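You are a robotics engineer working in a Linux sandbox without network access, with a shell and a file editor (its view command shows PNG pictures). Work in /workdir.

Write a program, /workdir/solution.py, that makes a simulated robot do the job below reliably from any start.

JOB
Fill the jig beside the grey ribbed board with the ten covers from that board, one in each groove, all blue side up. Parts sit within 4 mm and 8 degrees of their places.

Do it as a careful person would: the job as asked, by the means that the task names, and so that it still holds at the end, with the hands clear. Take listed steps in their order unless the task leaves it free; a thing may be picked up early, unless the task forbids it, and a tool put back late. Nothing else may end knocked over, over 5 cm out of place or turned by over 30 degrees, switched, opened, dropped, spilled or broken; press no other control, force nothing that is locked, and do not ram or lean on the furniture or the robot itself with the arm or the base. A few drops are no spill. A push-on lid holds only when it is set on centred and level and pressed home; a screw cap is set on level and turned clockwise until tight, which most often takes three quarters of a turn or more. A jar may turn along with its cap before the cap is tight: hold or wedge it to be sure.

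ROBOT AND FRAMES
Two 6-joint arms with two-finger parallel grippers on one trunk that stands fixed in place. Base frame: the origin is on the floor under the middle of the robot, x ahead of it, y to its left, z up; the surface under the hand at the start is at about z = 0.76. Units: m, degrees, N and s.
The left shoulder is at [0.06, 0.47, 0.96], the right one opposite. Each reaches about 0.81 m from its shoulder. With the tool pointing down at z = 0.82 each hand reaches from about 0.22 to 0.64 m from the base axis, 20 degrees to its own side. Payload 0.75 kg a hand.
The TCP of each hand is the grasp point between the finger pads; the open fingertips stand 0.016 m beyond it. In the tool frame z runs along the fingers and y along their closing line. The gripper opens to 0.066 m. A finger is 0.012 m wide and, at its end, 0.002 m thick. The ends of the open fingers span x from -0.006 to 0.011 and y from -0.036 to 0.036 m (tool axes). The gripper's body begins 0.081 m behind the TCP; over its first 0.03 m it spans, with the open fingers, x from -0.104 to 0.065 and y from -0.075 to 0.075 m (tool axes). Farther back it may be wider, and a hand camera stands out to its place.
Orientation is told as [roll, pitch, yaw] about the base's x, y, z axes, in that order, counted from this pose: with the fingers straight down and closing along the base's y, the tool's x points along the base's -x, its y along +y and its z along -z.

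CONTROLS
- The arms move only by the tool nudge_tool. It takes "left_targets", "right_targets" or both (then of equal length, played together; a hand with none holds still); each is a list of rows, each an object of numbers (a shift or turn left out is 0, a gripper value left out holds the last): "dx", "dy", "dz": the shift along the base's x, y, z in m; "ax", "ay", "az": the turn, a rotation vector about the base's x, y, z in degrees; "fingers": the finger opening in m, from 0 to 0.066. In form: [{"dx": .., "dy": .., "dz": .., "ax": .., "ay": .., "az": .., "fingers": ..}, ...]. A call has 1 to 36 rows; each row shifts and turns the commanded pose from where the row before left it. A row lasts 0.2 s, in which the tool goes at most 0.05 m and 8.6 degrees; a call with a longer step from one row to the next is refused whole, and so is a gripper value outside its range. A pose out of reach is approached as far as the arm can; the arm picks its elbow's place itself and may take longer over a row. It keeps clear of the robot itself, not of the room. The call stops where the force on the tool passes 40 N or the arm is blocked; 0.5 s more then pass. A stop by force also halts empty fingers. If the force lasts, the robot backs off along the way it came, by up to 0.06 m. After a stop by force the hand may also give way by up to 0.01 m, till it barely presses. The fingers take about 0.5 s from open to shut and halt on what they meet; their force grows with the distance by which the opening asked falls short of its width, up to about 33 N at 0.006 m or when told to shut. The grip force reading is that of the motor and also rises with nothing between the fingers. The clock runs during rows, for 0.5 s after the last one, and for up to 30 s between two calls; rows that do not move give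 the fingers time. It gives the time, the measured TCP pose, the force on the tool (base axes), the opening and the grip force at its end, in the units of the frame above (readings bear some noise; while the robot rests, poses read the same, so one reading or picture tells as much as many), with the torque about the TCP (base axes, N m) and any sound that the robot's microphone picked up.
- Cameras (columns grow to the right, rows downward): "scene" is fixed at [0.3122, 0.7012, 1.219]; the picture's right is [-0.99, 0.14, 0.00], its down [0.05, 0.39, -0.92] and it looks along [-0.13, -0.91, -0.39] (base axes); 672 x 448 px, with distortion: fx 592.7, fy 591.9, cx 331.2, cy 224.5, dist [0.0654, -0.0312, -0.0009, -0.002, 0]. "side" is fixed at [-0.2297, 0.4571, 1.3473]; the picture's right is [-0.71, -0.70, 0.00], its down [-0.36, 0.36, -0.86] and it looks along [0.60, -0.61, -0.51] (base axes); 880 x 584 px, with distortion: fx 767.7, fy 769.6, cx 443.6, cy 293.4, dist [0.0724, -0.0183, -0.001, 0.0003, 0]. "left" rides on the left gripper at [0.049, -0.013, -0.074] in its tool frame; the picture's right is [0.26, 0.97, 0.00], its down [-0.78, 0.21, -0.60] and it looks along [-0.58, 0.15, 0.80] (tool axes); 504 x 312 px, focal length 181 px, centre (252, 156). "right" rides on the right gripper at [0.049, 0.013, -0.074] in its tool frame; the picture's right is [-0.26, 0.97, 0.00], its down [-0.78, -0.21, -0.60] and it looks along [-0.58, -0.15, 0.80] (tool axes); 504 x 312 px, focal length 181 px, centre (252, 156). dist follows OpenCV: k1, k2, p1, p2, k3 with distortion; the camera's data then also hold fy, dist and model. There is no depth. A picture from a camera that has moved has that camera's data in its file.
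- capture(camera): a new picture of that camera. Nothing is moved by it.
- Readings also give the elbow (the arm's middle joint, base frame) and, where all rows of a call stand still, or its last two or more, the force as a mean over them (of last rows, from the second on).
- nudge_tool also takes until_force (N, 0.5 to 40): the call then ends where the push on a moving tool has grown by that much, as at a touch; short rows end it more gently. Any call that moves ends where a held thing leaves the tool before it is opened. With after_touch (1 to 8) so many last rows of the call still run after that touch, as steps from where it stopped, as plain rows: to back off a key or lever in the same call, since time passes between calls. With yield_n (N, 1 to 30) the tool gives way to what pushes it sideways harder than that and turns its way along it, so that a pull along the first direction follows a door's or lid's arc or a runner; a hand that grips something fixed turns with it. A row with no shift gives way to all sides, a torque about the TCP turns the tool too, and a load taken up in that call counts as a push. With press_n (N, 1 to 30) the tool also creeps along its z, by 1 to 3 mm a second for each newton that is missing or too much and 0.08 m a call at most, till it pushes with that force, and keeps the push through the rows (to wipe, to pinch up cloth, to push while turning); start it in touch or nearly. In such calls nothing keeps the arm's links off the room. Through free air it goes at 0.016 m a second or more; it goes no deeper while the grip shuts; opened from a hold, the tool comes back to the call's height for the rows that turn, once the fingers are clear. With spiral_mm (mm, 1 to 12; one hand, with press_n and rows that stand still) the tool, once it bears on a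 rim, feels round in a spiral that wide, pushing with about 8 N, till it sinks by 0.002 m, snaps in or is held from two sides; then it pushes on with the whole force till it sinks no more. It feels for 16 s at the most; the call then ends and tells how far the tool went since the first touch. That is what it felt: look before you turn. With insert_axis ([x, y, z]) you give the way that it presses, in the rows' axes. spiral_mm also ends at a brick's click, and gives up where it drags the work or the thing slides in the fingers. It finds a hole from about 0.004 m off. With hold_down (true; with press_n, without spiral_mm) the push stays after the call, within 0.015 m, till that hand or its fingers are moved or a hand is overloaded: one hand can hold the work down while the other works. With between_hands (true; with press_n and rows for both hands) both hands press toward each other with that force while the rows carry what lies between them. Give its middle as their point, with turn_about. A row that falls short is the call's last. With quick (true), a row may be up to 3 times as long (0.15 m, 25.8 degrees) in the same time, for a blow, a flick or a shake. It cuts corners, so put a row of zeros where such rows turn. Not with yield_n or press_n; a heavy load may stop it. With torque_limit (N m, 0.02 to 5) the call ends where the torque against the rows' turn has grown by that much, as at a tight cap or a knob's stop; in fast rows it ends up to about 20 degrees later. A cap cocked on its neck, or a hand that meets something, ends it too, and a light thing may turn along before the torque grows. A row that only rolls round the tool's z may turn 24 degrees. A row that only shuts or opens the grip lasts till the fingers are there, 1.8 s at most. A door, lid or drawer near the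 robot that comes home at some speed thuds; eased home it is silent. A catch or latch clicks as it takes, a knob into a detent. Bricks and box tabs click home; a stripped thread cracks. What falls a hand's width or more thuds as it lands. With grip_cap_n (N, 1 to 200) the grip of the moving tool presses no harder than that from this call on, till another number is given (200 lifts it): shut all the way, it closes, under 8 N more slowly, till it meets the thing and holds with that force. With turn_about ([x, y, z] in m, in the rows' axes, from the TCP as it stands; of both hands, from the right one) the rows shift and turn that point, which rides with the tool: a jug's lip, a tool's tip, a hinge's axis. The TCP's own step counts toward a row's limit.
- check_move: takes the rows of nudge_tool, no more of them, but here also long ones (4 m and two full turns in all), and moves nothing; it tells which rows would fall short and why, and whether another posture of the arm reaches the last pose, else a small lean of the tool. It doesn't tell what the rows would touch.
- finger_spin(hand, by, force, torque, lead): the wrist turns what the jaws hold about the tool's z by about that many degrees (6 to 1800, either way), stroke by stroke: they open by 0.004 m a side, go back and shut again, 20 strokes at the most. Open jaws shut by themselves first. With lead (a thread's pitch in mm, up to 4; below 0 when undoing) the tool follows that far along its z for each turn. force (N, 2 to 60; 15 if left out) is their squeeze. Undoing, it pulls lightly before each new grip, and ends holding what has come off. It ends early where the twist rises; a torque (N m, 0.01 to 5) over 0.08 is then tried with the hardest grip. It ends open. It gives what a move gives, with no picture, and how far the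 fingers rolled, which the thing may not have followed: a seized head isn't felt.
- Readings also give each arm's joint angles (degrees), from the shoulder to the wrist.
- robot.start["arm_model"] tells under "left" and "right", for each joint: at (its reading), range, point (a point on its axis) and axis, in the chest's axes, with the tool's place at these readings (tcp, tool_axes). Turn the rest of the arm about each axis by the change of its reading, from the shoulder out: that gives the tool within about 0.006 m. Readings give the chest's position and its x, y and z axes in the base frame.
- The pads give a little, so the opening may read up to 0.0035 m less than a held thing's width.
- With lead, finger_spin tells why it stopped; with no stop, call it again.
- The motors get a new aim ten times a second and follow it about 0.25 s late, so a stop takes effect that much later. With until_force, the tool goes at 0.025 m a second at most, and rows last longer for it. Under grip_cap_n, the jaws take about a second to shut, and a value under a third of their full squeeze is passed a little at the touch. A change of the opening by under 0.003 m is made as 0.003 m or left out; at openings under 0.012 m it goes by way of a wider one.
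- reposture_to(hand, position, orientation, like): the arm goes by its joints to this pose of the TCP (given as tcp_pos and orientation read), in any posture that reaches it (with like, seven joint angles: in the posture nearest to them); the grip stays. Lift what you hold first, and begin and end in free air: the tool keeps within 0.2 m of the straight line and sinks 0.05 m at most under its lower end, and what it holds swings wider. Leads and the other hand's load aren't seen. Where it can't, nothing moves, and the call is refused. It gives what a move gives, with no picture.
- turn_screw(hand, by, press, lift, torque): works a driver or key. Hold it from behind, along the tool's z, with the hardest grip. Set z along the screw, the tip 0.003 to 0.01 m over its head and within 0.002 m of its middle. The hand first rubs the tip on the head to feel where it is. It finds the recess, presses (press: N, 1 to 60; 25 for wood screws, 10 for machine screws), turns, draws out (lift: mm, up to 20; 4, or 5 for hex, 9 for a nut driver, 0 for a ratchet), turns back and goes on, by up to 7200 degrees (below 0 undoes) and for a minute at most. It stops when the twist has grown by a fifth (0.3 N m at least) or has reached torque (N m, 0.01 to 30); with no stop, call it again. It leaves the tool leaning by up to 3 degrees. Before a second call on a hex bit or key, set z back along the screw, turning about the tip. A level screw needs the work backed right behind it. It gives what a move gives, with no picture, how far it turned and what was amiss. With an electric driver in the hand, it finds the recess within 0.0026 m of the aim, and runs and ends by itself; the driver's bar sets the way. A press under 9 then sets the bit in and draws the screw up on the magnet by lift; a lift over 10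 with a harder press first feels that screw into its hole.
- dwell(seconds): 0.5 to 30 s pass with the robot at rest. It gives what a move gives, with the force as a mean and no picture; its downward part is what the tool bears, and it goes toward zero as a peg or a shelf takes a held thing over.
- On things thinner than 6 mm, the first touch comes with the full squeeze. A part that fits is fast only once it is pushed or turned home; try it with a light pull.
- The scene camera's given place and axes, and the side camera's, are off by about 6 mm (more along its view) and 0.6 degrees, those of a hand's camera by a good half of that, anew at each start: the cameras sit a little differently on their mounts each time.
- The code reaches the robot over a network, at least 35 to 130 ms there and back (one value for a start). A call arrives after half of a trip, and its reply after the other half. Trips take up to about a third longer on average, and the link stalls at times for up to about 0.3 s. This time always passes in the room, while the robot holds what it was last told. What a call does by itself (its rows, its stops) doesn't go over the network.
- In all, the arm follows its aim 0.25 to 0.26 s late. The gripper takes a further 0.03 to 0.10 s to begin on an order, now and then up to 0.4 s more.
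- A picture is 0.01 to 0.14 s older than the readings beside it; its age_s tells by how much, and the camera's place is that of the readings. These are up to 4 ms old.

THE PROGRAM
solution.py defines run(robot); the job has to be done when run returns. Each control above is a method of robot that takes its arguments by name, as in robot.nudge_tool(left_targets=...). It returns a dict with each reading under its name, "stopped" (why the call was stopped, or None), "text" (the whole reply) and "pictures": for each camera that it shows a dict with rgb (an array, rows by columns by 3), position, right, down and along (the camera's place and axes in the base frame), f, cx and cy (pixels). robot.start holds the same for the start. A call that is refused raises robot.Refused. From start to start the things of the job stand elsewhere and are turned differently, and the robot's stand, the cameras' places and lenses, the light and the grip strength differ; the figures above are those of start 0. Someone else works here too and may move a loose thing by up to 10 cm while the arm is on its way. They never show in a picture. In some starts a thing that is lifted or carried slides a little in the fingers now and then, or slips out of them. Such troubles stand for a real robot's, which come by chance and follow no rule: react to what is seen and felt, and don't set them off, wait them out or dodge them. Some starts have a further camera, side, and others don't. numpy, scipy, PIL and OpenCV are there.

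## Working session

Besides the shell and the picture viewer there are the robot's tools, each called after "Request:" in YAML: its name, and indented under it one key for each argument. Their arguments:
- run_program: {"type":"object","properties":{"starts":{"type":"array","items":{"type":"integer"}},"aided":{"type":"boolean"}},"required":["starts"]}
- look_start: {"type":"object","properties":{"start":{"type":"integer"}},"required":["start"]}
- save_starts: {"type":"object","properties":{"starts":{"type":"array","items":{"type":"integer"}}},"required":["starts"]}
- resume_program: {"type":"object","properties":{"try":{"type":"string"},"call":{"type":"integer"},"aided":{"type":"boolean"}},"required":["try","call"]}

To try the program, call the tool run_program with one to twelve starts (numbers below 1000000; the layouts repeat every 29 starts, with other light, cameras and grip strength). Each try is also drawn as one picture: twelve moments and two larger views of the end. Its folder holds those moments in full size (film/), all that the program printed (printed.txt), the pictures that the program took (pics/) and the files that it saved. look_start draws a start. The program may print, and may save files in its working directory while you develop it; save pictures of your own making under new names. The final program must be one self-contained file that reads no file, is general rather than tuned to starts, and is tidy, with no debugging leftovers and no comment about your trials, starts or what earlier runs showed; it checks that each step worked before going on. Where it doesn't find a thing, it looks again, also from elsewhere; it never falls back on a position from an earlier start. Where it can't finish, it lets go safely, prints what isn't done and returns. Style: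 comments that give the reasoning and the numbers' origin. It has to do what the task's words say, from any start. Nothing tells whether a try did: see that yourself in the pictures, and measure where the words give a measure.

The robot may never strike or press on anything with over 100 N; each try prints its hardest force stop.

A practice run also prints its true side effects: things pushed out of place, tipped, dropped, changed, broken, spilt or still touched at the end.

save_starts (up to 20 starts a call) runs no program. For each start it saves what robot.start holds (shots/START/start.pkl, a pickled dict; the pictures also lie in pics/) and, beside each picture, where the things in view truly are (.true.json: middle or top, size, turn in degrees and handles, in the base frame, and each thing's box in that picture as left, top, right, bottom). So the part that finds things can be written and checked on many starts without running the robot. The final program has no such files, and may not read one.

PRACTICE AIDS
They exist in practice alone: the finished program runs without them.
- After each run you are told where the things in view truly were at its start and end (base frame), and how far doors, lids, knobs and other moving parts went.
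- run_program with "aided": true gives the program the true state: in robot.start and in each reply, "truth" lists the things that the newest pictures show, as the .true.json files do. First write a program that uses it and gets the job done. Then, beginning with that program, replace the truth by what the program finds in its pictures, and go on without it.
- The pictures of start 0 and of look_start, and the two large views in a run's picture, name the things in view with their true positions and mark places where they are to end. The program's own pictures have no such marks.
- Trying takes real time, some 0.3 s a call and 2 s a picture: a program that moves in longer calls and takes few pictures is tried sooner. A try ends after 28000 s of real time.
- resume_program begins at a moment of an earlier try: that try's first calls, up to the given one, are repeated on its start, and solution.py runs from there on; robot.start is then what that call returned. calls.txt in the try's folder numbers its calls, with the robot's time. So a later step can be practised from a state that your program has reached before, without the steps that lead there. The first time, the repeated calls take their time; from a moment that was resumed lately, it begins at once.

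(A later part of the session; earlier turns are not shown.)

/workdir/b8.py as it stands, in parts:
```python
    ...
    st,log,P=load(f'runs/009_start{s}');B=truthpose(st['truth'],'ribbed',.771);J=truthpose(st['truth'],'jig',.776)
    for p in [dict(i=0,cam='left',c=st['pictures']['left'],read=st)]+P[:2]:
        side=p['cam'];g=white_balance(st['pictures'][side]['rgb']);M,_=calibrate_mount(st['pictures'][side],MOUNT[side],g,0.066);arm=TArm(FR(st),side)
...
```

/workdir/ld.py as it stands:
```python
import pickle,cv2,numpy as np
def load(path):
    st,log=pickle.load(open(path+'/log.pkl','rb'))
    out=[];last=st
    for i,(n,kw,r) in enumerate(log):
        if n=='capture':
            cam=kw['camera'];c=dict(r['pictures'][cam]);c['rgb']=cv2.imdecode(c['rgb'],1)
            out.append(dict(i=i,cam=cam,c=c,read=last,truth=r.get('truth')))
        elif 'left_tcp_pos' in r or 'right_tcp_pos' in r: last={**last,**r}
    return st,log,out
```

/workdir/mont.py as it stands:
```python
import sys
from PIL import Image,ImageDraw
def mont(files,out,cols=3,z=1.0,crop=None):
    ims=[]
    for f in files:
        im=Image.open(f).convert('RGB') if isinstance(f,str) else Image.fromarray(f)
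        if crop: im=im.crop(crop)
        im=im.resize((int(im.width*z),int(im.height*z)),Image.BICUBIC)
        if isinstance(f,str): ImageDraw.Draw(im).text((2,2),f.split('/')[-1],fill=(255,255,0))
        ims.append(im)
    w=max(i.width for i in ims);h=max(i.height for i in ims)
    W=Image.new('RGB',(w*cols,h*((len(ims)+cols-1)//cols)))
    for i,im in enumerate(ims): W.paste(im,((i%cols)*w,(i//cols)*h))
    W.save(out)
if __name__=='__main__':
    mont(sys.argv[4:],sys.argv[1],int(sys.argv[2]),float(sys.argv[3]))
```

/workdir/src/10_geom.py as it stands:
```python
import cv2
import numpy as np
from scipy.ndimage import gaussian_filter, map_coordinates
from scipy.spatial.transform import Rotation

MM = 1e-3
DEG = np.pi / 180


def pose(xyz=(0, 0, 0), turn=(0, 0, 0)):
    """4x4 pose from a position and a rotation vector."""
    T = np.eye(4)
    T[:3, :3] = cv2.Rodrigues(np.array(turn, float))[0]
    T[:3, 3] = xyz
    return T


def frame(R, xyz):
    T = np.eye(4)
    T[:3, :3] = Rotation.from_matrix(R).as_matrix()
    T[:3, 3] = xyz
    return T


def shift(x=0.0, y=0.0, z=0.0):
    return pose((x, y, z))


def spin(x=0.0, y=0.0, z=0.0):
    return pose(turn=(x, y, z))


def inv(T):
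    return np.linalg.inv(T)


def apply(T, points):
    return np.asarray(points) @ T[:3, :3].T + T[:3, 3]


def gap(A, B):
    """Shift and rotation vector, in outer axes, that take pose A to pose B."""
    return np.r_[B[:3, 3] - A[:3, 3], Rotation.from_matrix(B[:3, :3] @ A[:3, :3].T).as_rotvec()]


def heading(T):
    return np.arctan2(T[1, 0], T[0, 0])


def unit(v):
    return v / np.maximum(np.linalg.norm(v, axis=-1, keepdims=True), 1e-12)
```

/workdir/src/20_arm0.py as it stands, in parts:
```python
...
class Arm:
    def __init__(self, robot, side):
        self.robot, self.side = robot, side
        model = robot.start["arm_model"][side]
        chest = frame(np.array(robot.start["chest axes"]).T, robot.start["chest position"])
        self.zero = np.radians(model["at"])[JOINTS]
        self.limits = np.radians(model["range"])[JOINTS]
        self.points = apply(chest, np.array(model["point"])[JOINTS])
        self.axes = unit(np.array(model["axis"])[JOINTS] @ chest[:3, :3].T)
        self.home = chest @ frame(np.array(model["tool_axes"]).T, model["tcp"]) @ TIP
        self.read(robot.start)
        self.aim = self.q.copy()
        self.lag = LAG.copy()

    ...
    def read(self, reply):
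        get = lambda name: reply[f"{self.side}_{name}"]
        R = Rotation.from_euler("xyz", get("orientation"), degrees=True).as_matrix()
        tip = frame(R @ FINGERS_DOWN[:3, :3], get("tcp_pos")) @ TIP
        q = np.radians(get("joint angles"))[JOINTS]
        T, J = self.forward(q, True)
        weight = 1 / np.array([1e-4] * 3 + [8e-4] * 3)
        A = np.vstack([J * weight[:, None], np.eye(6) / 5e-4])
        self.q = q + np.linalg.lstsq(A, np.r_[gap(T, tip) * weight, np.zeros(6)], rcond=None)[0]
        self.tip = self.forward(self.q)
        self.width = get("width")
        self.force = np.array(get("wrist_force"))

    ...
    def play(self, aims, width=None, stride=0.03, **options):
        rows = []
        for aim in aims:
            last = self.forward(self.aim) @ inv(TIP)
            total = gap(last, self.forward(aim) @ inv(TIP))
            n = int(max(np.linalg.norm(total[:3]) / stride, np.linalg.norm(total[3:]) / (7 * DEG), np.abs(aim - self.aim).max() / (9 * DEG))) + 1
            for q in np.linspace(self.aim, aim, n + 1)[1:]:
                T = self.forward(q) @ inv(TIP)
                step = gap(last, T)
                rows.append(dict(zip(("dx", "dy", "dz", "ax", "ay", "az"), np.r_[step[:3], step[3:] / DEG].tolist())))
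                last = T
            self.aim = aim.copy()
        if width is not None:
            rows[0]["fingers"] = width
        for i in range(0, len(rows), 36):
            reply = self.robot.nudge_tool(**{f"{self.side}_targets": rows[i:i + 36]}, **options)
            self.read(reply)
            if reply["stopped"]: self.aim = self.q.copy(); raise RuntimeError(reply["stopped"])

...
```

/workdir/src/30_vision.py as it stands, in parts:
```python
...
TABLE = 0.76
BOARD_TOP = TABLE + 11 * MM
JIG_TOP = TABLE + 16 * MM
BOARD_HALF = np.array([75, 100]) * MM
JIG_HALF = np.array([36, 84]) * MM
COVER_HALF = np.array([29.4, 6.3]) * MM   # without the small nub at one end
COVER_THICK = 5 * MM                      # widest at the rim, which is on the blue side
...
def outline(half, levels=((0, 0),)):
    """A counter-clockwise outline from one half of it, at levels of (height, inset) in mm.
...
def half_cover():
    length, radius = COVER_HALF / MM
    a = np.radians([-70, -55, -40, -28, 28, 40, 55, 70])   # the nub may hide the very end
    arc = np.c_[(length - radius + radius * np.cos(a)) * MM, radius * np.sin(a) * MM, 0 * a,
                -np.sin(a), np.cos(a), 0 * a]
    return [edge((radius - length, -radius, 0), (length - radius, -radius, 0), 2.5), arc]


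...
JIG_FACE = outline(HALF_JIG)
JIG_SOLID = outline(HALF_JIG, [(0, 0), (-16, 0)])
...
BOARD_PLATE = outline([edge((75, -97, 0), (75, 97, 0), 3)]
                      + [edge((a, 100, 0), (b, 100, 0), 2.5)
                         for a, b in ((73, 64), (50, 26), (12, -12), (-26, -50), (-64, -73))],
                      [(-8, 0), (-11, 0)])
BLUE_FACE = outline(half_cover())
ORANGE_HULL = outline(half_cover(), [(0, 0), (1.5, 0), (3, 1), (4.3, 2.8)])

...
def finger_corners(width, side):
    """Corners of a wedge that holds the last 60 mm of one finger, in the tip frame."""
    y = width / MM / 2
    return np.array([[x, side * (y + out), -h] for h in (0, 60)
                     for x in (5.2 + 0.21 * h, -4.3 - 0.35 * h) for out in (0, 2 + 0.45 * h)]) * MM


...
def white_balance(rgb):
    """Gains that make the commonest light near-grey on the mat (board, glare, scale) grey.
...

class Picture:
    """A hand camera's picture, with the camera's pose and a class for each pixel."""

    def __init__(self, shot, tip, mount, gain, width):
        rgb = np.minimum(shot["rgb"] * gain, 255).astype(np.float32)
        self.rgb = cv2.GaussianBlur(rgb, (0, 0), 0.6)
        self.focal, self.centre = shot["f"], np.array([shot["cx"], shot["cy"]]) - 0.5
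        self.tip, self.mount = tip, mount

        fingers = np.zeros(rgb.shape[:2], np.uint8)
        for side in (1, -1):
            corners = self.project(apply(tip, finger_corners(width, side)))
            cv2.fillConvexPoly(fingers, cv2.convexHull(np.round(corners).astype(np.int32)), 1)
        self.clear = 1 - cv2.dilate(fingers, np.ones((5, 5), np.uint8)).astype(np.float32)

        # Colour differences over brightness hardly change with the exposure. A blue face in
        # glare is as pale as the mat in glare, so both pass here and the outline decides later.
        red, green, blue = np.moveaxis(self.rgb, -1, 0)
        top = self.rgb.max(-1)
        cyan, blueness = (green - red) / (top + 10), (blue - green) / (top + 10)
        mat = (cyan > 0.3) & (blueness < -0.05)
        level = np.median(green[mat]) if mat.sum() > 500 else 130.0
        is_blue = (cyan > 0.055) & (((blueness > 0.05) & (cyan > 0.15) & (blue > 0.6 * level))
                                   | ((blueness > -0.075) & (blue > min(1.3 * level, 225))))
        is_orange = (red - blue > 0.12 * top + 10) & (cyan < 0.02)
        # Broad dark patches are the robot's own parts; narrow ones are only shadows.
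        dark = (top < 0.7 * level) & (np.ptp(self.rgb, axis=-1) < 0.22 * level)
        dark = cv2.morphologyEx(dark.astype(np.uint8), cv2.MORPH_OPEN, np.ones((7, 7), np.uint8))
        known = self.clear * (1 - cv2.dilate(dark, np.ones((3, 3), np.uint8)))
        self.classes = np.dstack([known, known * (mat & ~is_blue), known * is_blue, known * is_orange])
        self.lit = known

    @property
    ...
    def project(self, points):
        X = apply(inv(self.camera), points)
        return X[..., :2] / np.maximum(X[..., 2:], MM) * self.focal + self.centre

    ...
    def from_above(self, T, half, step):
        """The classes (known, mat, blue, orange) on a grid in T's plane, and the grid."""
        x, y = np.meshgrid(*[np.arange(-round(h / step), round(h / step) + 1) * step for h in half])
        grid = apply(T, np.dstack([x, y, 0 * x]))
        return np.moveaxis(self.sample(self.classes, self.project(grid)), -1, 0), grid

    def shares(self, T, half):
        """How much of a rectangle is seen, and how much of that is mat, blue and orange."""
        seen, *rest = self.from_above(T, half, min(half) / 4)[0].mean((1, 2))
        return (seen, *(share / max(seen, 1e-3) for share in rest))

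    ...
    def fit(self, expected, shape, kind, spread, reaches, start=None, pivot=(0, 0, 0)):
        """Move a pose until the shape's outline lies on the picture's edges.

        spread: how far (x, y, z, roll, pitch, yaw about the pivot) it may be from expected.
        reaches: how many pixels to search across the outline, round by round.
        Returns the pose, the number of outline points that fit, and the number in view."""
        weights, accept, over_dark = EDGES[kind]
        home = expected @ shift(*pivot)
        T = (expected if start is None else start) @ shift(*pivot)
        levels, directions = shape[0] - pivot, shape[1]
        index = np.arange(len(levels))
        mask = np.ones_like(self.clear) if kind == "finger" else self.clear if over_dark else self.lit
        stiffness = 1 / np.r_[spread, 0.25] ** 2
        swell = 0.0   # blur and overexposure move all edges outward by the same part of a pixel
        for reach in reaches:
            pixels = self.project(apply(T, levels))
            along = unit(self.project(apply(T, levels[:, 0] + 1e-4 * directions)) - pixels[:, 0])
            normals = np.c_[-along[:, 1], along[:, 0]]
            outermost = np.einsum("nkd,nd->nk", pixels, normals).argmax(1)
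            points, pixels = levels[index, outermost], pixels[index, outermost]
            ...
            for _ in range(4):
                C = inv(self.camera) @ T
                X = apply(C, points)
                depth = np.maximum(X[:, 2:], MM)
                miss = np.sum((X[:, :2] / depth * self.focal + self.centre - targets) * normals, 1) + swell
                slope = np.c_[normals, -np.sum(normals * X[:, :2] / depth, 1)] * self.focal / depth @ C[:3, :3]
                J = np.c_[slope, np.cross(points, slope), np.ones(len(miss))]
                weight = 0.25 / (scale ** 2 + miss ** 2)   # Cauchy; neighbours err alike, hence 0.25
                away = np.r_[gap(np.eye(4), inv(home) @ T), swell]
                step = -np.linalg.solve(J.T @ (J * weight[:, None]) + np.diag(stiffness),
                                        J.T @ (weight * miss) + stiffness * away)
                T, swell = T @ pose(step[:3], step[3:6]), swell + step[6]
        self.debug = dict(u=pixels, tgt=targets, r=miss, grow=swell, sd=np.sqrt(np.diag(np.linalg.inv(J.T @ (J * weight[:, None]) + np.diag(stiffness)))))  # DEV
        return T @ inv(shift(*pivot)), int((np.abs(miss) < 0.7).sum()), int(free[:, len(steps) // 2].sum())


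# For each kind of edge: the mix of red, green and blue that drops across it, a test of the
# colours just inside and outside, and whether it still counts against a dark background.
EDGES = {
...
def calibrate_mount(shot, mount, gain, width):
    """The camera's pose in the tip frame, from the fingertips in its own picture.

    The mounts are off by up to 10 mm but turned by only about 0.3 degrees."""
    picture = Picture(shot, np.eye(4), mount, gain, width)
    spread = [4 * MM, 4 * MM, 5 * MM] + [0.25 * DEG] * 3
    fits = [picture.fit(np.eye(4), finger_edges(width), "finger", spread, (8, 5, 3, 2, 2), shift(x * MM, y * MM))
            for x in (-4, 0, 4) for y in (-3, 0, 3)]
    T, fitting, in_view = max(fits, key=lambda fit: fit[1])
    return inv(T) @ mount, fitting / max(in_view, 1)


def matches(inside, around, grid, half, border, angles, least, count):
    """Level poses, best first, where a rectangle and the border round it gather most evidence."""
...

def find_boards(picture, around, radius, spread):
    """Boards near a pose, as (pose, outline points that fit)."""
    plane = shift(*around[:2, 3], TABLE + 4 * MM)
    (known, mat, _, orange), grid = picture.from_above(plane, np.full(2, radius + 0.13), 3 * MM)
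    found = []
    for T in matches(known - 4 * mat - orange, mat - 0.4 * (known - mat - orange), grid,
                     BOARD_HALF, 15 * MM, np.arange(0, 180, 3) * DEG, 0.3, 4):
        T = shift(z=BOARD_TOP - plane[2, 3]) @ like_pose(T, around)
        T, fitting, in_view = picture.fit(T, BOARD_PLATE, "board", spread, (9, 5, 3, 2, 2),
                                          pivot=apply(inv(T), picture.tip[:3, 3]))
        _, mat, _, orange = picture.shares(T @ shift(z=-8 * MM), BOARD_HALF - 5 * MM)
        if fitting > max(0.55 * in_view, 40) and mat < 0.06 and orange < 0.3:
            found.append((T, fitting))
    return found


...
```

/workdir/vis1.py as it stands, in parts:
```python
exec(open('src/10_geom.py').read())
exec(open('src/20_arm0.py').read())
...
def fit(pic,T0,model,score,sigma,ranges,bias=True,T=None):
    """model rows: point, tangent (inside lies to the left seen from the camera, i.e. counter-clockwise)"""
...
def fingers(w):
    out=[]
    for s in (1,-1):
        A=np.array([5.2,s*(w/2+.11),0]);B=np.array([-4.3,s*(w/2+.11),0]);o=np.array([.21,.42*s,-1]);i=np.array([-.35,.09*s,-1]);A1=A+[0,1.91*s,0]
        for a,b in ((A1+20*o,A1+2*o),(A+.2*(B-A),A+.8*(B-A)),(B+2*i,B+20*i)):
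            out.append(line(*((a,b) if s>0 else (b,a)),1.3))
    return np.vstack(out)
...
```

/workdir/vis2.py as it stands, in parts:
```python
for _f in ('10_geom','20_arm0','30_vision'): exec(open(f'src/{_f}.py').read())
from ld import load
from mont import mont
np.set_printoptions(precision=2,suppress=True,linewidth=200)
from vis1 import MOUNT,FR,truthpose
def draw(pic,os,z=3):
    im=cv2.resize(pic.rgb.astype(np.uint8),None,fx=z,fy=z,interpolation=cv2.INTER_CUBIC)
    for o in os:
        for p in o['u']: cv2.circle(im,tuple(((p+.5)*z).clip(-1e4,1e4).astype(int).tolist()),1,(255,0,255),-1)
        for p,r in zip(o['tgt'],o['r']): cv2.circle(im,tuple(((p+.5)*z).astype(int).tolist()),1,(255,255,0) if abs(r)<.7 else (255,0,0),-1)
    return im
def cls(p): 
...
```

```bash
cd /workdir && cat > b9.py <<'E'
import vis2
from vis2 import *
import pickle
from scipy.optimize import minimize
D=[d for d in pickle.load(open('b6.pkl','rb')) if d[0]!=30 and d[3][2,3]<0.83]
items=[]
for s,side,shot,tip,M,g,w,T,T0,tr in D:
    pic=Picture(shot,tip,M,g,w)
    for t in tr:
        if t['name']!='moulded cover': continue
        C=T@inv(T0)@pose(t['centre'][:2]+[0.775],(0,0,t['yaw']*DEG))
        seen,mat,b,o=pic.shares(C,np.array([.026,.004]))
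        if seen>.95 and np.linalg.norm(C[:2,3]-tip[:2,3])<.06: items.append((s,side,pic,C,b>o))
print(len(items),sum(i[4] for i in items))
def run(blue,L,W,lev,z,sz=0.05*MM,show=False):
    vis2.COVER_HALF[:]=np.array([L,W])*MM;sh=outline(half_cover(),lev);R=[];ims=[]
    for s,side,pic,C,b in items:
        if b!=blue: continue
        C=C.copy();C[2,3]=z
        T,n,v=pic.fit(C,sh,'blue' if blue else 'orange',[5*MM,5*MM,sz,1*DEG,1*DEG,5*DEG],(7,4,2,2));d=pic.debug
        R.append((s,n/v,np.sqrt(np.mean(np.minimum(d['r']**2,.5))),d['grow'],(T[2,3]-z)/MM,d['sd'][2]/MM))
        if show and len(R)%(5 if blue else 2)==0:
            c=(pic.project(T[:3,3])*4).astype(int);im=np.pad(draw(pic,[d],4),((300,300),(300,300),(0,0)));ims.append(im[c[1]+60:c[1]+500,c[0]+170:c[0]+430])
    if show: return np.array(R),ims
    return np.array(R)
if __name__=='__main__':
  for W in (5.7,6.0,6.3):
    for L in (28.4,28.8,29.2,29.6):
        R=run(True,L,W,[(0,0)],.776);print('blue',L,W,R.mean(0)[1:4].round(3).tolist())
  for W in (6.1,6.4):
    for L in (28.8,29.2,29.6,30):
      for lev in ([(0,0),(1.5,0),(3,1),(4.3,2.8)],[(0,0),(2.5,0),(4,1),(5,3)]):
        R=run(False,L,W,lev,.771);print('orange',L,W,lev[1],R.mean(0)[1:4].round(3).tolist())
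E
python3 b9.py
```

```text
51 40
blue 28.4 5.7 [0.858, 0.358, 0.659]
blue 28.8 5.7 [0.895, 0.341, 0.665]
blue 29.2 5.7 [0.931, 0.323, 0.635]
blue 29.6 5.7 [0.931, 0.331, 0.589]
blue 28.4 6.0 [0.862, 0.338, 0.416]
blue 28.8 6.0 [0.906, 0.32, 0.424]
blue 29.2 6.0 [0.953, 0.289, 0.433]
blue 29.6 6.0 [0.968, 0.272, 0.399]
blue 28.4 6.3 [0.875, 0.323, 0.154]
blue 28.8 6.3 [0.902, 0.306, 0.156]
blue 29.2 6.3 [0.939, 0.28, 0.156]
blue 29.6 6.3 [0.981, 0.243, 0.136]
orange 28.8 6.1 (1.5, 0) [0.893, 0.285, 0.605]
orange 28.8 6.1 (2.5, 0) [0.897, 0.284, 0.475]
orange 29.2 6.1 (1.5, 0) [0.917, 0.283, 0.61]
orange 29.2 6.1 (2.5, 0) [0.923, 0.28, 0.471]
orange 29.6 6.1 (1.5, 0) [0.954, 0.27, 0.608]
orange 29.6 6.1 (2.5, 0) [0.982, 0.246, 0.457]
orange 30 6.1 (1.5, 0) [0.997, 0.232, 0.588]
orange 30 6.1 (2.5, 0) [0.994, 0.222, 0.434]
orange 28.8 6.4 (1.5, 0) [0.889, 0.272, 0.283]
orange 28.8 6.4 (2.5, 0) [0.89, 0.278, 0.145]
orange 29.2 6.4 (1.5, 0) [0.904, 0.275, 0.297]
orange 29.2 6.4 (2.5, 0) [0.91, 0.274, 0.16]
orange 29.6 6.4 (1.5, 0) [0.938, 0.263, 0.301]
orange 29.6 6.4 (2.5, 0) [0.946, 0.262, 0.155]
orange 30 6.4 (1.5, 0) [0.984, 0.225, 0.285]
orange 30 6.4 (2.5, 0) [0.995, 0.196, 0.133]
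```

```bash
cd /workdir && cat > b10.py <<'E'
from b9 import *
for W in (6.3,6.5):
    for L in (29.6,29.8,30,30.3):
        R=run(True,L,W,[(0,0)],.776);print('blue',L,W,R.mean(0)[1:4].round(3).tolist())
for L in (30,30.3):
  for lev in ([(0,0),(1.5,0),(3,1),(4.3,2.8)],[(0,0),(2.5,0),(4,1),(5,3)],[(0,0),(2,0),(3.5,1),(4.7,3)],[(0.5,0),(2,0),(3.5,1.2),(5,3.5)]):
    R=run(False,L,6.5,lev,.771);print('orange',L,lev,R.mean(0)[1:4].round(3).tolist())
R,i1=run(True,30,6.5,[(0,0)],.776,10*MM,True)
for s in np.unique(R[:,0]): print(s,R[R[:,0]==s][:,4],R[R[:,0]==s][:,5].mean())
R,i2=run(False,30,6.5,[(0,0),(2,0),(3.5,1),(4.7,3)],.771,10*MM,True);print(R)
mont(i1+i2,'v/m.png',7,1)
E
python3 b10.py
```

```text
51 40
blue 29.6 6.3 [0.981, 0.243, 0.136]
blue 29.8 6.3 [0.991, 0.233, 0.118]
blue 30 6.3 [0.997, 0.238, 0.091]
blue 30.3 6.3 [0.978, 0.267, 0.059]
blue 29.6 6.5 [0.971, 0.253, -0.072]
blue 29.8 6.5 [0.987, 0.234, -0.088]
blue 30 6.5 [0.99, 0.225, -0.106]
blue 30.3 6.5 [0.988, 0.228, -0.142]
orange 30 [(0, 0), (1.5, 0), (3, 1), (4.3, 2.8)] [0.969, 0.234, 0.185]
orange 30 [(0, 0), (2.5, 0), (4, 1), (5, 3)] [0.993, 0.2, 0.034]
orange 30 [(0, 0), (2, 0), (3.5, 1), (4.7, 3)] [0.984, 0.215, 0.114]
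orange 30 [(0.5, 0), (2, 0), (3.5, 1.2), (5, 3.5)] [0.987, 0.221, 0.16]
orange 30.3 [(0, 0), (1.5, 0), (3, 1), (4.3, 2.8)] [1.0, 0.187, 0.175]
orange 30.3 [(0, 0), (2.5, 0), (4, 1), (5, 3)] [1.0, 0.19, 0.016]
orange 30.3 [(0, 0), (2, 0), (3.5, 1), (4.7, 3)] [0.999, 0.189, 0.094]
orange 30.3 [(0.5, 0), (2, 0), (3.5, 1.2), (5, 3.5)] [1.005, 0.186, 0.137]
0.0 [-0.21 -0.99 -0.55 -0.32 -1.08 -0.33 -0.58 -1.04] 1.303541939039305
3.0 [ 0.23  0.85  0.4   0.52  0.42 -0.33 -1.07 -0.06] 1.3868994271072828
15.0 [-0.08  0.51 -0.42  0.64 -0.32 -0.45 -0.16  0.92  1.19] 1.2494453708600146
24.0 [-0.62 -0.34 -1.    0.14 -0.83 -0.25 -1.18] 1.4133133213423545
27.0 [ 0.49 -0.59 -0.64  0.64 -0.11  0.33 -0.78 -0.64] 1.2639819778394397
[[ 0.    1.    0.19 -0.17  1.21  1.2 ]
 [ 0.    1.    0.16  0.1   1.56  1.24]
 [ 3.    1.    0.18 -0.22  2.06  1.4 ]
 [ 3.    1.    0.15  0.07  2.18  1.27]
 [15.    0.98  0.19 -0.14  1.57  1.18]
 [15.    1.    0.15  0.06  1.59  1.26]
 [15.    1.04  0.14  0.03  2.55  1.59]
 [24.    1.04  0.21  0.01  2.54  1.38]
 [24.    1.    0.22  0.13  1.07  1.48]
 [27.    1.    0.23 -0.12  2.02  1.23]
 [27.    1.    0.18  0.1   1.86  1.25]]
```

View /workdir/v/m.png

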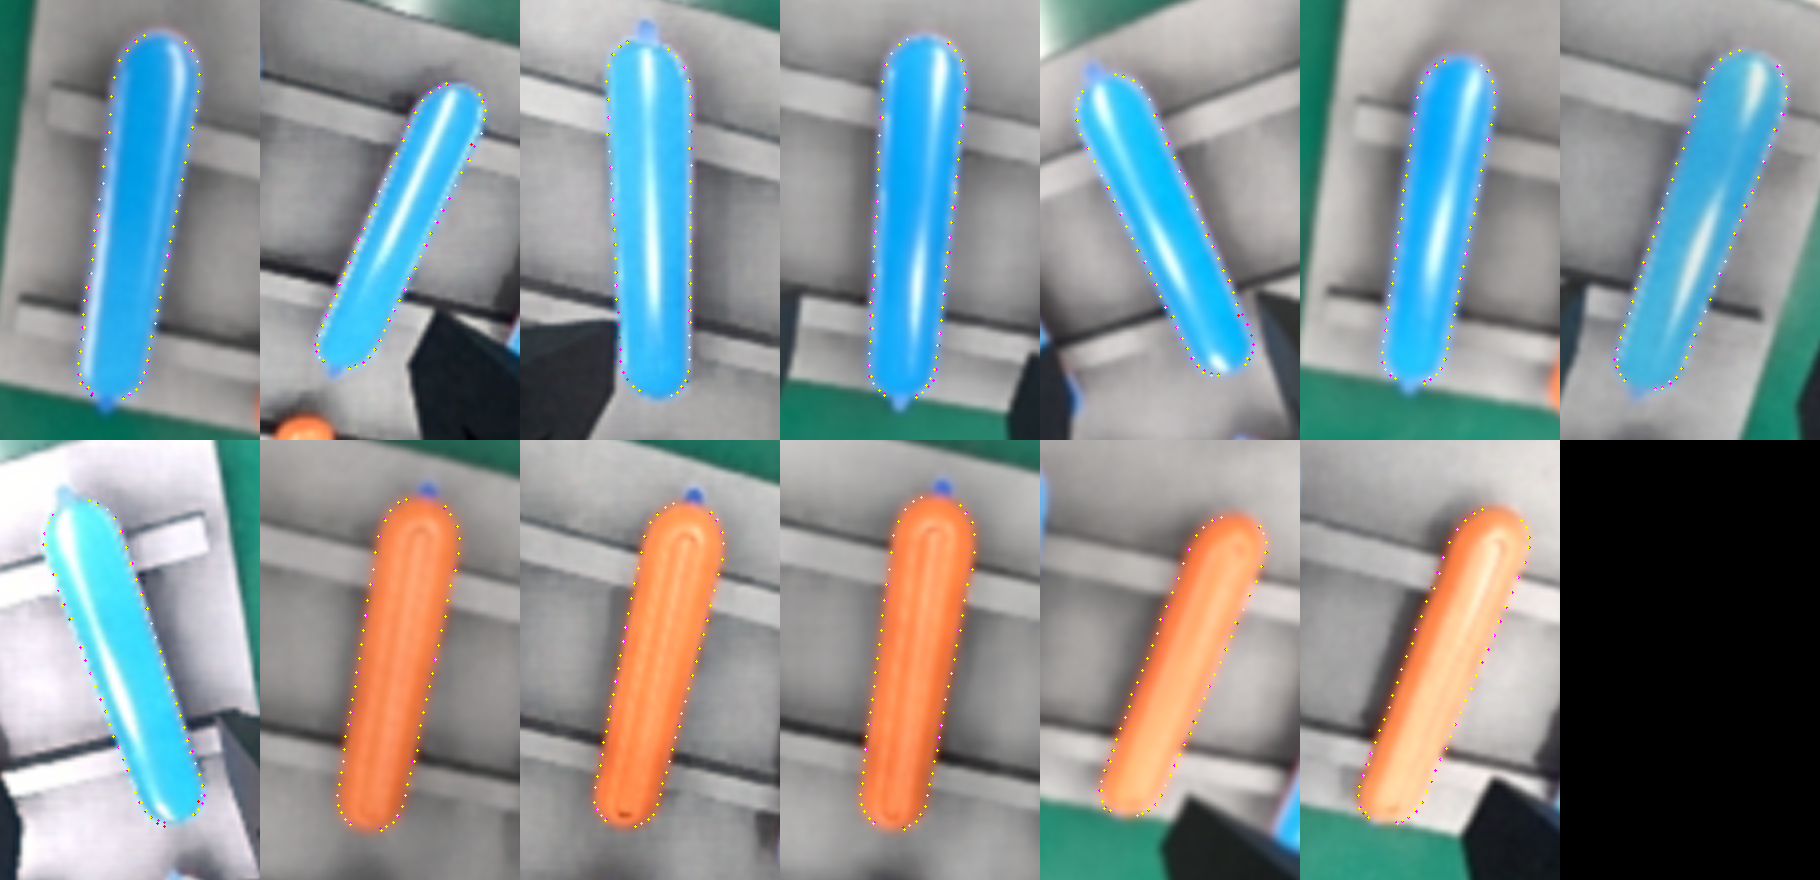

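```bash
cd /workdir && python3 - <<'E'
s=open('src/30_vision.py').read()
s=s.replace('COVER_HALF = np.array([29.4, 6.3]) * MM ','COVER_HALF = np.array([30.3, 6.55]) * MM')
s=s.replace('''BLUE_FACE = outline(half_cover())
ORANGE_HULL = outline(half_cover(), [(0, 0), (1.5, 0), (3, 1), (4.3, 2.8)])''','''BLUE_FACE = outline(half_cover(), [(0, 0.25)])
ORANGE_HULL = outline(half_cover(), [(0, 0), (2.3, 0), (3.8, 1), (4.9, 3)])''')
s=s.replace('''        fingers = np.zeros(rgb.shape[:2], np.uint8)
        for side in (1, -1):
            corners = self.project(apply(tip, finger_corners(width, side)))
            cv2.fillConvexPoly(fingers, cv2.convexHull(np.round(corners).astype(np.int32)), 1)
        self.clear = 1 - cv2.dilate(fingers, np.ones((5, 5), np.uint8)).astype(np.float32)

''','')
s=s.replace('''        known = self.clear * (1 - cv2.dilate(dark, np.ones((3, 3), np.uint8)))
        self.classes = np.dstack([known, known * (mat & ~is_blue), known * is_blue, known * is_orange])
        self.lit = known
''','''        known = 1 - cv2.dilate(dark, np.ones((3, 3), np.uint8)).astype(np.float32)
        self.classes = np.dstack([known, known * (mat & ~is_blue), known * is_blue, known * is_orange])
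        self.clear = np.ones_like(known)
        for side in (1, -1):
            self.hide(apply(tip, finger_corners(width, side)))

    def hide(self, corners):
        """Leave out what lies behind a convex body."""
        hull = cv2.convexHull(np.round(self.project(corners)).astype(np.int32))
        covered = cv2.dilate(cv2.fillConvexPoly(np.zeros(self.clear.shape, np.uint8), hull, 1), np.ones((3, 3), np.uint8))
        self.clear[covered > 0] = 0
        self.classes[covered > 0] = 0
''')
s=s.replace("else self.clear if over_dark else self.lit","else self.clear if over_dark else self.classes[..., 0].copy()")
s=s.replace('''        Returns the pose, the number of outline points that fit, and the number in view."""''','''        """''').replace('''round by round.
        """''','''round by round."""''')
a=s.index("                away = np.r_[gap");b=s.index("# For each kind")
s=s[:a]+'''                away = np.r_[gap(np.eye(4), inv(home) @ T), swell]
                covariance = inv(J.T @ (J * weight[:, None]) + np.diag(stiffness))
                step = -covariance @ (J.T @ (weight * miss) + stiffness * away)
                T, swell = T @ pose(step[:3], step[3:6]), swell + step[6]
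        self.debug = dict(u=pixels, tgt=targets, r=miss, grow=swell, sd=np.sqrt(np.diag(covariance)))  # DEV
        fitting, in_view = (np.abs(miss) < 0.7).sum(), (free[:, len(steps) // 2] | found).sum()
        return Fit(T @ inv(shift(*pivot)), int(fitting), fitting / max(in_view, 1), np.sqrt(np.diag(covariance))[:6])


'''+s[b:]
s=s.replace('''class Picture:''','''# count: outline points that fit; share: of those in view; doubt: what is left of the spread.
Fit = namedtuple("Fit", "pose count share doubt")


class Picture:''')
s=s.replace('''    T, fitting, in_view = max(fits, key=lambda fit: fit[1])
    return inv(T) @ mount, fitting / max(in_view, 1)''','''    best = max(fits, key=lambda fit: fit.count)
    return inv(best.pose) @ mount, best.share''')
a=s.index('def find_boards')
s=s[:a]+'''def find_boards(picture, around, radius, spread, swing=90):
    """Fits of boards within a radius of a pose and turned from it by at most swing degrees."""
    plane = shift(*around[:2, 3], TABLE + 4 * MM)
    (known, mat, _, orange), grid = picture.from_above(plane, np.full(2, radius + 0.13), 3 * MM)
    angles = heading(around) + np.arange(-swing, swing, 3) * DEG
    found = []
    for T in matches(known - 4 * mat - orange, mat - 0.4 * (known - mat - orange), grid,
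                     BOARD_HALF, 15 * MM, angles, 0.15, 3):
        T = shift(z=BOARD_TOP - plane[2, 3]) @ T
        fit = picture.fit(T, BOARD_PLATE, "board", spread, (9, 5, 3, 2, 2), pivot=apply(inv(T), picture.tip[:3, 3]))
        _, mat, _, orange = picture.shares(fit.pose @ shift(z=-8 * MM), BOARD_HALF - 5 * MM)
        if fit.count >= 30 and fit.share > 0.5 and mat < 0.08 and orange < 0.3:
            found.append(fit)
    return found


def find_jigs(picture, around, radius, spread, swing=90):
    """Fits of jigs within a radius of a pose and turned from it by at most swing degrees."""
    plane = shift(*around[:2, 3], JIG_TOP - 4 * MM)
    (known, mat, blue, orange), grid = picture.from_above(plane, np.full(2, radius + 0.11), 2.5 * MM)
    grey = known - mat - blue - orange
    angles = heading(around) + np.arange(-swing, swing, 3) * DEG
    found = []
    for T in matches(orange + 0.7 * blue - 3 * mat - 0.6 * grey, 0.7 * mat - orange, grid,
                     JIG_HALF, 12 * MM, angles, 0.3, 4):
        T = shift(z=JIG_TOP - plane[2, 3]) @ T
        pivot = apply(inv(T), picture.tip[:3, 3])
        rough = picture.fit(T, JIG_SOLID, "jig solid", spread, (12, 7, 4, 2), pivot=pivot)
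        fit = picture.fit(T, JIG_FACE, "jig face", spread, (3, 2, 2), rough.pose, pivot)
        _, mat, blue, orange = picture.shares(fit.pose, JIG_HALF - [2 * MM, 9 * MM])
        if fit.count >= 50 and fit.share > 0.65 and mat < 0.08 and blue + orange > 0.5:
            found.append(fit)
    return found


def fit_cover(picture, expected, blue, spread, start=None, pivot=(0, 0, 0)):
    shape, kind = (BLUE_FACE, "blue") if blue else (ORANGE_HULL, "orange")
    return picture.fit(expected, shape, kind, spread, (6, 4, 2, 2), start, pivot)


def spot_covers(picture, plane, half, blue, swing=90):
    """Rough poses of covers of one colour in a rectangle of a plane."""
    (known, _, is_blue, is_orange), grid = picture.from_above(plane, half + COVER_HALF[0], 1.5 * MM)
    colour = is_blue if blue else is_orange
    found = matches(colour - 0.3 * (known - colour), -colour, apply(inv(plane), grid),
                    COVER_HALF - MM, 5 * MM, np.arange(-swing, swing, 6) * DEG, 0.25, 16)
    return [plane @ T for T in found]
'''
open('src/30_vision.py','w').write(s)
s=open('src/10_geom.py').read()
s=s.replace('import cv2\nimport numpy as np\nfrom scipy.ndimage import gaussian_filter, map_coordinates\n','from collections import namedtuple\n\nimport cv2\nimport numpy as np\n')
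open('src/10_geom.py','w').write(s)
E
cat > src/40_arm.py <<'E'


# ---------------------------------------------------------------------------
# Moving. Poses are those of the tip frame: tool axes, midway between the
# ends of the fingers.
# ---------------------------------------------------------------------------

TIP = shift(3 * MM, 0, 16 * MM)
FINGERS_DOWN = np.diag([-1.0, 1.0, -1.0, 1.0])
JOINTS = [0, 1, 3, 4, 5, 6]   # the third of the seven that are read never moves
WRIST = 0.216                 # from the wrist's centre to the fingertips
EASY_REACH = 0.585            # shoulder to wrist; the elbow is straight at 0.606
FULL_REACH = 0.598
TRAVEL_HEIGHT = 0.80          # the tallest thing near the work, a hand roller, ends at 0.785
OPEN = 0.066

# Friction lets each joint rest anywhere in a band round its command. The bands' middles and
# half widths were measured; the shoulder's is worth 20 mm at the fingertips. So every exact
# move ends with a run-up, which brings each joint to a known edge of its band.
BAND_MIDDLE = np.array([0.0, 1.3, 0.22, 0.0, -0.05, 0.0]) * DEG
BAND_HALF = np.array([0.15, 1.05, 0.25, 0.1, 0.1, 0.15]) * DEG
RUN_UP = np.array([1.0, -4.0, -2.2, 1.2, 1.2, 1.2]) * DEG   # from about 25 mm above


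class Setback(Exception):
    """A step didn't work out; the scene has to be looked at anew."""


class Arm:
    """One arm, its gripper and its camera."""

    def __init__(self, robot, side):
        self.robot, self.side = robot, side
        model = robot.start["arm_model"][side]
        chest = frame(np.array(robot.start["chest axes"]).T, robot.start["chest position"])
        self.zero = np.radians(model["at"])[JOINTS]
        self.limits = np.radians(model["range"])[JOINTS]
        self.points = apply(chest, np.array(model["point"])[JOINTS])
        self.axes = unit(np.array(model["axis"])[JOINTS] @ chest[:3, :3].T)
        self.home = chest @ frame(np.array(model["tool_axes"]).T, model["tcp"]) @ TIP
        self.shoulder = self.points[1]
        self.outward = np.sign(self.shoulder[1])

        # The hand truly is tilted by some degrees about its tips and some millimetres higher or
        # lower than it reads. Both are learned from the level tops of the board and the jig.
        self.tilt, self.lift = np.eye(4), 0.0
        self.doubt = np.array([6 * MM, 3 * DEG])
        self.middle = {"down": BAND_MIDDLE.copy(), "level": BAND_MIDDLE.copy()}
        self.held = None   # the Cover in the fingers, in the tip frame
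        self.read(robot.start)
        self.aim = self.q.copy()

        shot = robot.start["pictures"][side]
        camera = frame(np.array([shot["right"], shot["down"], shot["along"]]).T, shot["position"])
        self.gain = white_balance(shot["rgb"])
        self.mount, self.mount_share = calibrate_mount(shot, inv(self.tip) @ camera, self.gain, self.width)

    # Kinematics

    def forward(self, q):
        """The tip's pose as it reads at joint angles q, and its Jacobian."""
        T, points, axes = np.eye(4), [], []
        for point, axis, angle in zip(self.points, self.axes, q - self.zero):
            points.append(apply(T, point))
            axes.append(T[:3, :3] @ axis)
            step = pose(turn=axis * angle)
            step[:3, 3] = point - step[:3, :3] @ point
            T = T @ step
        T = T @ self.home
        return T, np.vstack([np.cross(axes, T[:3, 3] - np.array(points)).T, np.transpose(axes)])

    def true_pose(self, q):
        T = self.forward(q)[0]
        return frame(self.tilt[:3, :3] @ T[:3, :3], T[:3, 3] + [0, 0, self.lift])

    @property
    def tip(self):
        return self.true_pose(self.q)

    def as_read(self, T):
        return frame(self.tilt[:3, :3].T @ T[:3, :3], T[:3, 3] - [0, 0, self.lift])

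    def solve(self, target, q):
        """The joint angles near q for a true pose, or None."""
        target = self.as_read(target)
        for _ in range(60):
            T, J = self.forward(q)
            miss = gap(T, target)
            if np.abs(miss).max() < 1e-6:
                return q
            step = np.linalg.solve(J.T @ J + 1e-6 * np.eye(6), J.T @ miss)
            q = q + step * min(1, 0.4 / np.abs(step).max())
        return None

    def stretch(self, target):
        """How far the wrist is from the shoulder at a pose."""
        return np.linalg.norm(target[:3, 3] - WRIST * self.tilt[:3, :3].T @ target[:3, 2] - self.shoulder)

    def posture(self, target):
        """Joint angles for a pose with the fingers down, or level and toward the other arm; or None."""
        if self.stretch(target) > FULL_REACH:
            return None
        wrist = apply(target, [0, 0, -WRIST]) - self.shoulder
        waist = -self.outward * np.arctan2(wrist[1], wrist[0])
        if target[2, 2] < -0.5:
            guess = [waist, 0.5, 1.4, 0, 1.2, waist + self.outward * heading(target @ FINGERS_DOWN)]
        else:
            guess = [waist, 0.5, 2.3, 2.2, 1.4, -1.3 if target[0, 0] < 0 else 1.85]
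        q = self.solve(target, np.array(guess))
        if q is None:
            return None
        q = (q + np.pi) % (2 * np.pi) - np.pi
        inside = (q > self.limits[:, 0] + 5 * DEG) & (q < self.limits[:, 1] - 5 * DEG)
        return q if inside.all() else None

    # Readings and pictures

    def read(self, reply):
        """Joint angles and pose are both rounded; together they give the joints more finely."""
        def reading(name):
            return reply[f"{self.side}_{name}"]

        turn = Rotation.from_euler("xyz", reading("orientation"), degrees=True).as_matrix()
        tip = frame(turn @ FINGERS_DOWN[:3, :3], reading("tcp_pos")) @ TIP
        q = np.radians(reading("joint angles"))[JOINTS]
        T, J = self.forward(q)
        weight = 1 / np.repeat([1e-4, 8e-4], 3)
        A = np.vstack([J * weight[:, None], np.eye(6) / 5e-4])
        self.q = q + np.linalg.lstsq(A, np.r_[gap(T, tip) * weight, np.zeros(6)], rcond=None)[0]
        self.width = reading("width")

    def look(self):
        shot = self.robot.capture(camera=self.side)["pictures"][self.side]
        return Picture(shot, self.tip, self.mount, self.gain, self.width)

    def spread(self):
        """How far a level thing may seem to be from where it is expected, seen from this hand."""
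        height, tilt = self.doubt
        return np.array([20 * MM, 20 * MM, height, tilt, tilt, 6 * DEG])

    def level(self, picture, fit, height):
        """Correct the hand's pose so that a fitted top is level and at its known height."""
        turn = spin(*np.cross(fit.pose[:3, 2], [0, 0, 1]))
        pivot = shift(*picture.tip[:3, 3])
        change = pivot @ turn @ inv(pivot)
        rise = height - (change @ fit.pose)[2, 3]
        self.tilt, self.lift = turn @ self.tilt, self.lift + rise
        # The errors drift with the posture, so some doubt always comes back.
        self.doubt = np.hypot([fit.doubt[2], fit.doubt[3:5].max()], [1.2 * MM, 0.8 * DEG])
        picture.tip = self.tip
        return shift(z=rise) @ change @ fit.pose

    # Motion

    def take_over(self):
        """Make the robot's commanded pose the measured one, so that it is known from here on."""
        tcp = self.forward(self.q)[0] @ inv(TIP)
        angles = Rotation.from_matrix((tcp @ FINGERS_DOWN)[:3, :3]).as_euler("xyz", degrees=True)
        self.aim = self.q.copy()
        self.read(self.robot.reposture_to(hand=self.side, position=tcp[:3, 3].tolist(), orientation=angles.tolist(),
                                          like=np.insert(np.degrees(self.q), 2, 0).tolist()))

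    def play(self, aims, width=None):
        """Command the joints through these angles, as rows of at most 30 mm and 7 degrees."""
        rows = []
        last = self.forward(self.aim)[0] @ inv(TIP)
        for aim in aims:
            whole = gap(last, self.forward(aim)[0] @ inv(TIP))
            count = 1 + int(max(np.linalg.norm(whole[:3]) / (30 * MM), np.linalg.norm(whole[3:]) / (7 * DEG),
                                np.abs(aim - self.aim).max() / (7 * DEG)))
            for q in np.linspace(self.aim, aim, count + 1)[1:]:
                T = self.forward(q)[0] @ inv(TIP)
                step = gap(last, T)
                rows.append(dict(zip(("dx", "dy", "dz", "ax", "ay", "az"), np.r_[step[:3], step[3:] / DEG].tolist())))
                last = T
            self.aim = aim.copy()
        if width is not None:
            rows[0]["fingers"] = width
        for first in range(0, len(rows), 36):
            reply = self.robot.nudge_tool(**{f"{self.side}_targets": rows[first:first + 36]})
            self.read(reply)
            lost = self.held is not None and not self.grips_cover()
            if lost:
                self.held = None
            if reply["stopped"]:
                self.aim = self.q.copy()
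                raise Setback(f"the {self.side} arm stopped: {reply['stopped']}")
            if lost:
                self.take_over()
                raise Setback(f"the cover left the {self.side} hand")

    def grips_cover(self):
        """A cover is 13 mm wide, and the pads give by up to 3.5 mm."""
        return 8.5 * MM < self.width < 15 * MM

    def set_fingers(self, width):
        self.play([self.aim] * 3, width)

    def bands(self, q):
        return self.middle["down" if self.forward(q)[0][2, 2] < -0.5 else "level"]

    def line(self, start, goal):
        """Joint angles from start to goal that keep the fingertips on a straight line."""
        ends = self.true_pose(start)[:3, 3], self.true_pose(goal)[:3, 3]
        count = 1 + int(max(np.linalg.norm(ends[1] - ends[0]) / (55 * MM), np.abs(goal - start).max() / (12 * DEG)))
        path = []
        for s in np.linspace(0, 1, count + 1)[1:]:
            q = start + (goal - start) * s
            on_line = self.solve(frame(self.true_pose(q)[:3, :3], ends[0] + (ends[1] - ends[0]) * s), q)
            path.append(q if on_line is None or np.abs(on_line - q).max() > 40 * DEG else on_line)
        return path

    def shifted(self, q, vector):
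        """Joint angles with the hand shifted from where it is at q; q itself if that is out of reach."""
        moved = self.solve(shift(*vector) @ self.true_pose(q), q)
        return q if moved is None else moved

    def rising(self, path):
        """Commands for a path on which the shoulder may have to lift: at the upper edge of its band."""
        return [q - self.bands(q) - BAND_HALF * [0, 1, 1, 0, 0, 0] for q in path]

    def withdraw(self, vector):
        """Straight away from the work."""
        self.play(self.rising([self.q] + self.line(self.q, self.shifted(self.q, vector))))

    def travel(self, target):
        """The commands that carry the hand over the bench to above a pose, and the posture there."""
        goal = self.posture(target)
        if goal is None:
            raise Setback(f"a pose is out of the {self.side} arm's reach")
        start, end = (self.shifted(q, [0, 0, max(TRAVEL_HEIGHT - self.true_pose(q)[2, 3], 0) + 15 * MM])
                      for q in (self.q, goal))
        return self.rising([self.q, start] + self.line(start, end)), goal

    def pass_through(self, target, width=None):
        self.play(self.travel(target)[0], width)

    def go(self, target, width=None):
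        """To a pose, within some millimetres."""
        path, goal = self.travel(target)
        self.run_up(goal, width, before=path)

    def run_up(self, q, width=None, before=(), back=0.0, learn=0.7):
        """Bring every joint to q from a known side, from back metres behind if asked; then ease the
        commands into the bands' middles, since a joint at the edge of its band creeps on."""
        start = RUN_UP + self.shifted(q, -back * self.true_pose(q)[:3, 2]) - q
        side = np.sign(start)
        start = side * np.maximum(np.abs(start), 0.6 * np.abs(RUN_UP))
        middle = self.bands(q)
        aim = q - middle - side * BAND_HALF
        steps = [aim + start * s for s in (1, 1, 0.75, 0.55, 0.4, 0.27, 0.16, 0.07, 0, 0)]
        self.play([*before, *steps, q - middle], width)
        middle += learn * (self.q - q).clip(-1.5 * DEG, 1.5 * DEG)
        middle[:] = middle.clip(BAND_MIDDLE - 2 * DEG, BAND_MIDDLE + 2 * DEG)

    def settle(self, target, tolerance, width=None, back=0.0):
        """To a pose close by, within a tolerance along the tool's axes. The joints stick and slip by
        about 0.7 mm each time, so the run-up is repeated till the readings are right."""
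        goal = self.solve(target, self.q)
        if goal is None:
            raise Setback(f"a pose is out of the {self.side} arm's reach")
        for attempt in range(12):
            self.run_up(goal, width, back=back, learn=0.4)
            miss = apply(inv(target), self.tip[:3, 3])
            note("   settle", attempt, miss / MM)  # DEV
            if (np.abs(miss) < np.array(tolerance) * (1 + attempt / 10)).all():
                return
        raise Setback(f"the {self.side} hand doesn't come to its place")
E
python3 -c "
import pickle,numpy as np
st=pickle.load(open('shots/0/start.pkl','rb'))
for s in ('left','right'):
    m=st['arm_model'][s];print(m['range'],m['axis'],m['point'])
"
```

```text
[[-175.0, 175.0], [-104.0, 70.0], [0.0, 0.0], [2.0, 178.0], [-175.0, 175.0], [-105.0, 126.0], [-175.0, 175.0]] [[0.0, 0.0, -1.0], [0.8711, 0.491, 0.0], [0.0, 0.0, 0.0], [0.8711, 0.491, 0.0], [-0.488, 0.8658, -0.1102], [0.8712, 0.491, -0.0001], [0.0068, -0.0118, 0.9999]] [[0.06, 0.47, -0.0481], [0.06, 0.47, 0.0], [0.06, 0.47, 0.0], [0.1336, 0.3394, 0.2666], [0.2312, 0.1662, 0.2886], [0.28, 0.0796, 0.2996], [0.2793, 0.0809, 0.1949]]
[[-175.0, 175.0], [-104.0, 70.0], [0.0, 0.0], [2.0, 178.0], [-175.0, 175.0], [-105.0, 126.0], [-175.0, 175.0]] [[0.0, 0.0, 1.0], [-0.8631, 0.505, 0.0], [0.0, 0.0, 0.0], [-0.8631, 0.505, 0.0], [0.4997, 0.854, 0.1445], [-0.8631, 0.5051, -0.0003], [-0.006, -0.011, -0.9999]] [[0.06, -0.47, -0.048], [0.06, -0.47, 0.0], [0.06, -0.47, 0.0], [0.1115, -0.382, 0.2884], [0.2114, -0.2112, 0.3173], [0.2614, -0.1258, 0.3317], [0.2607, -0.127, 0.227]]
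```

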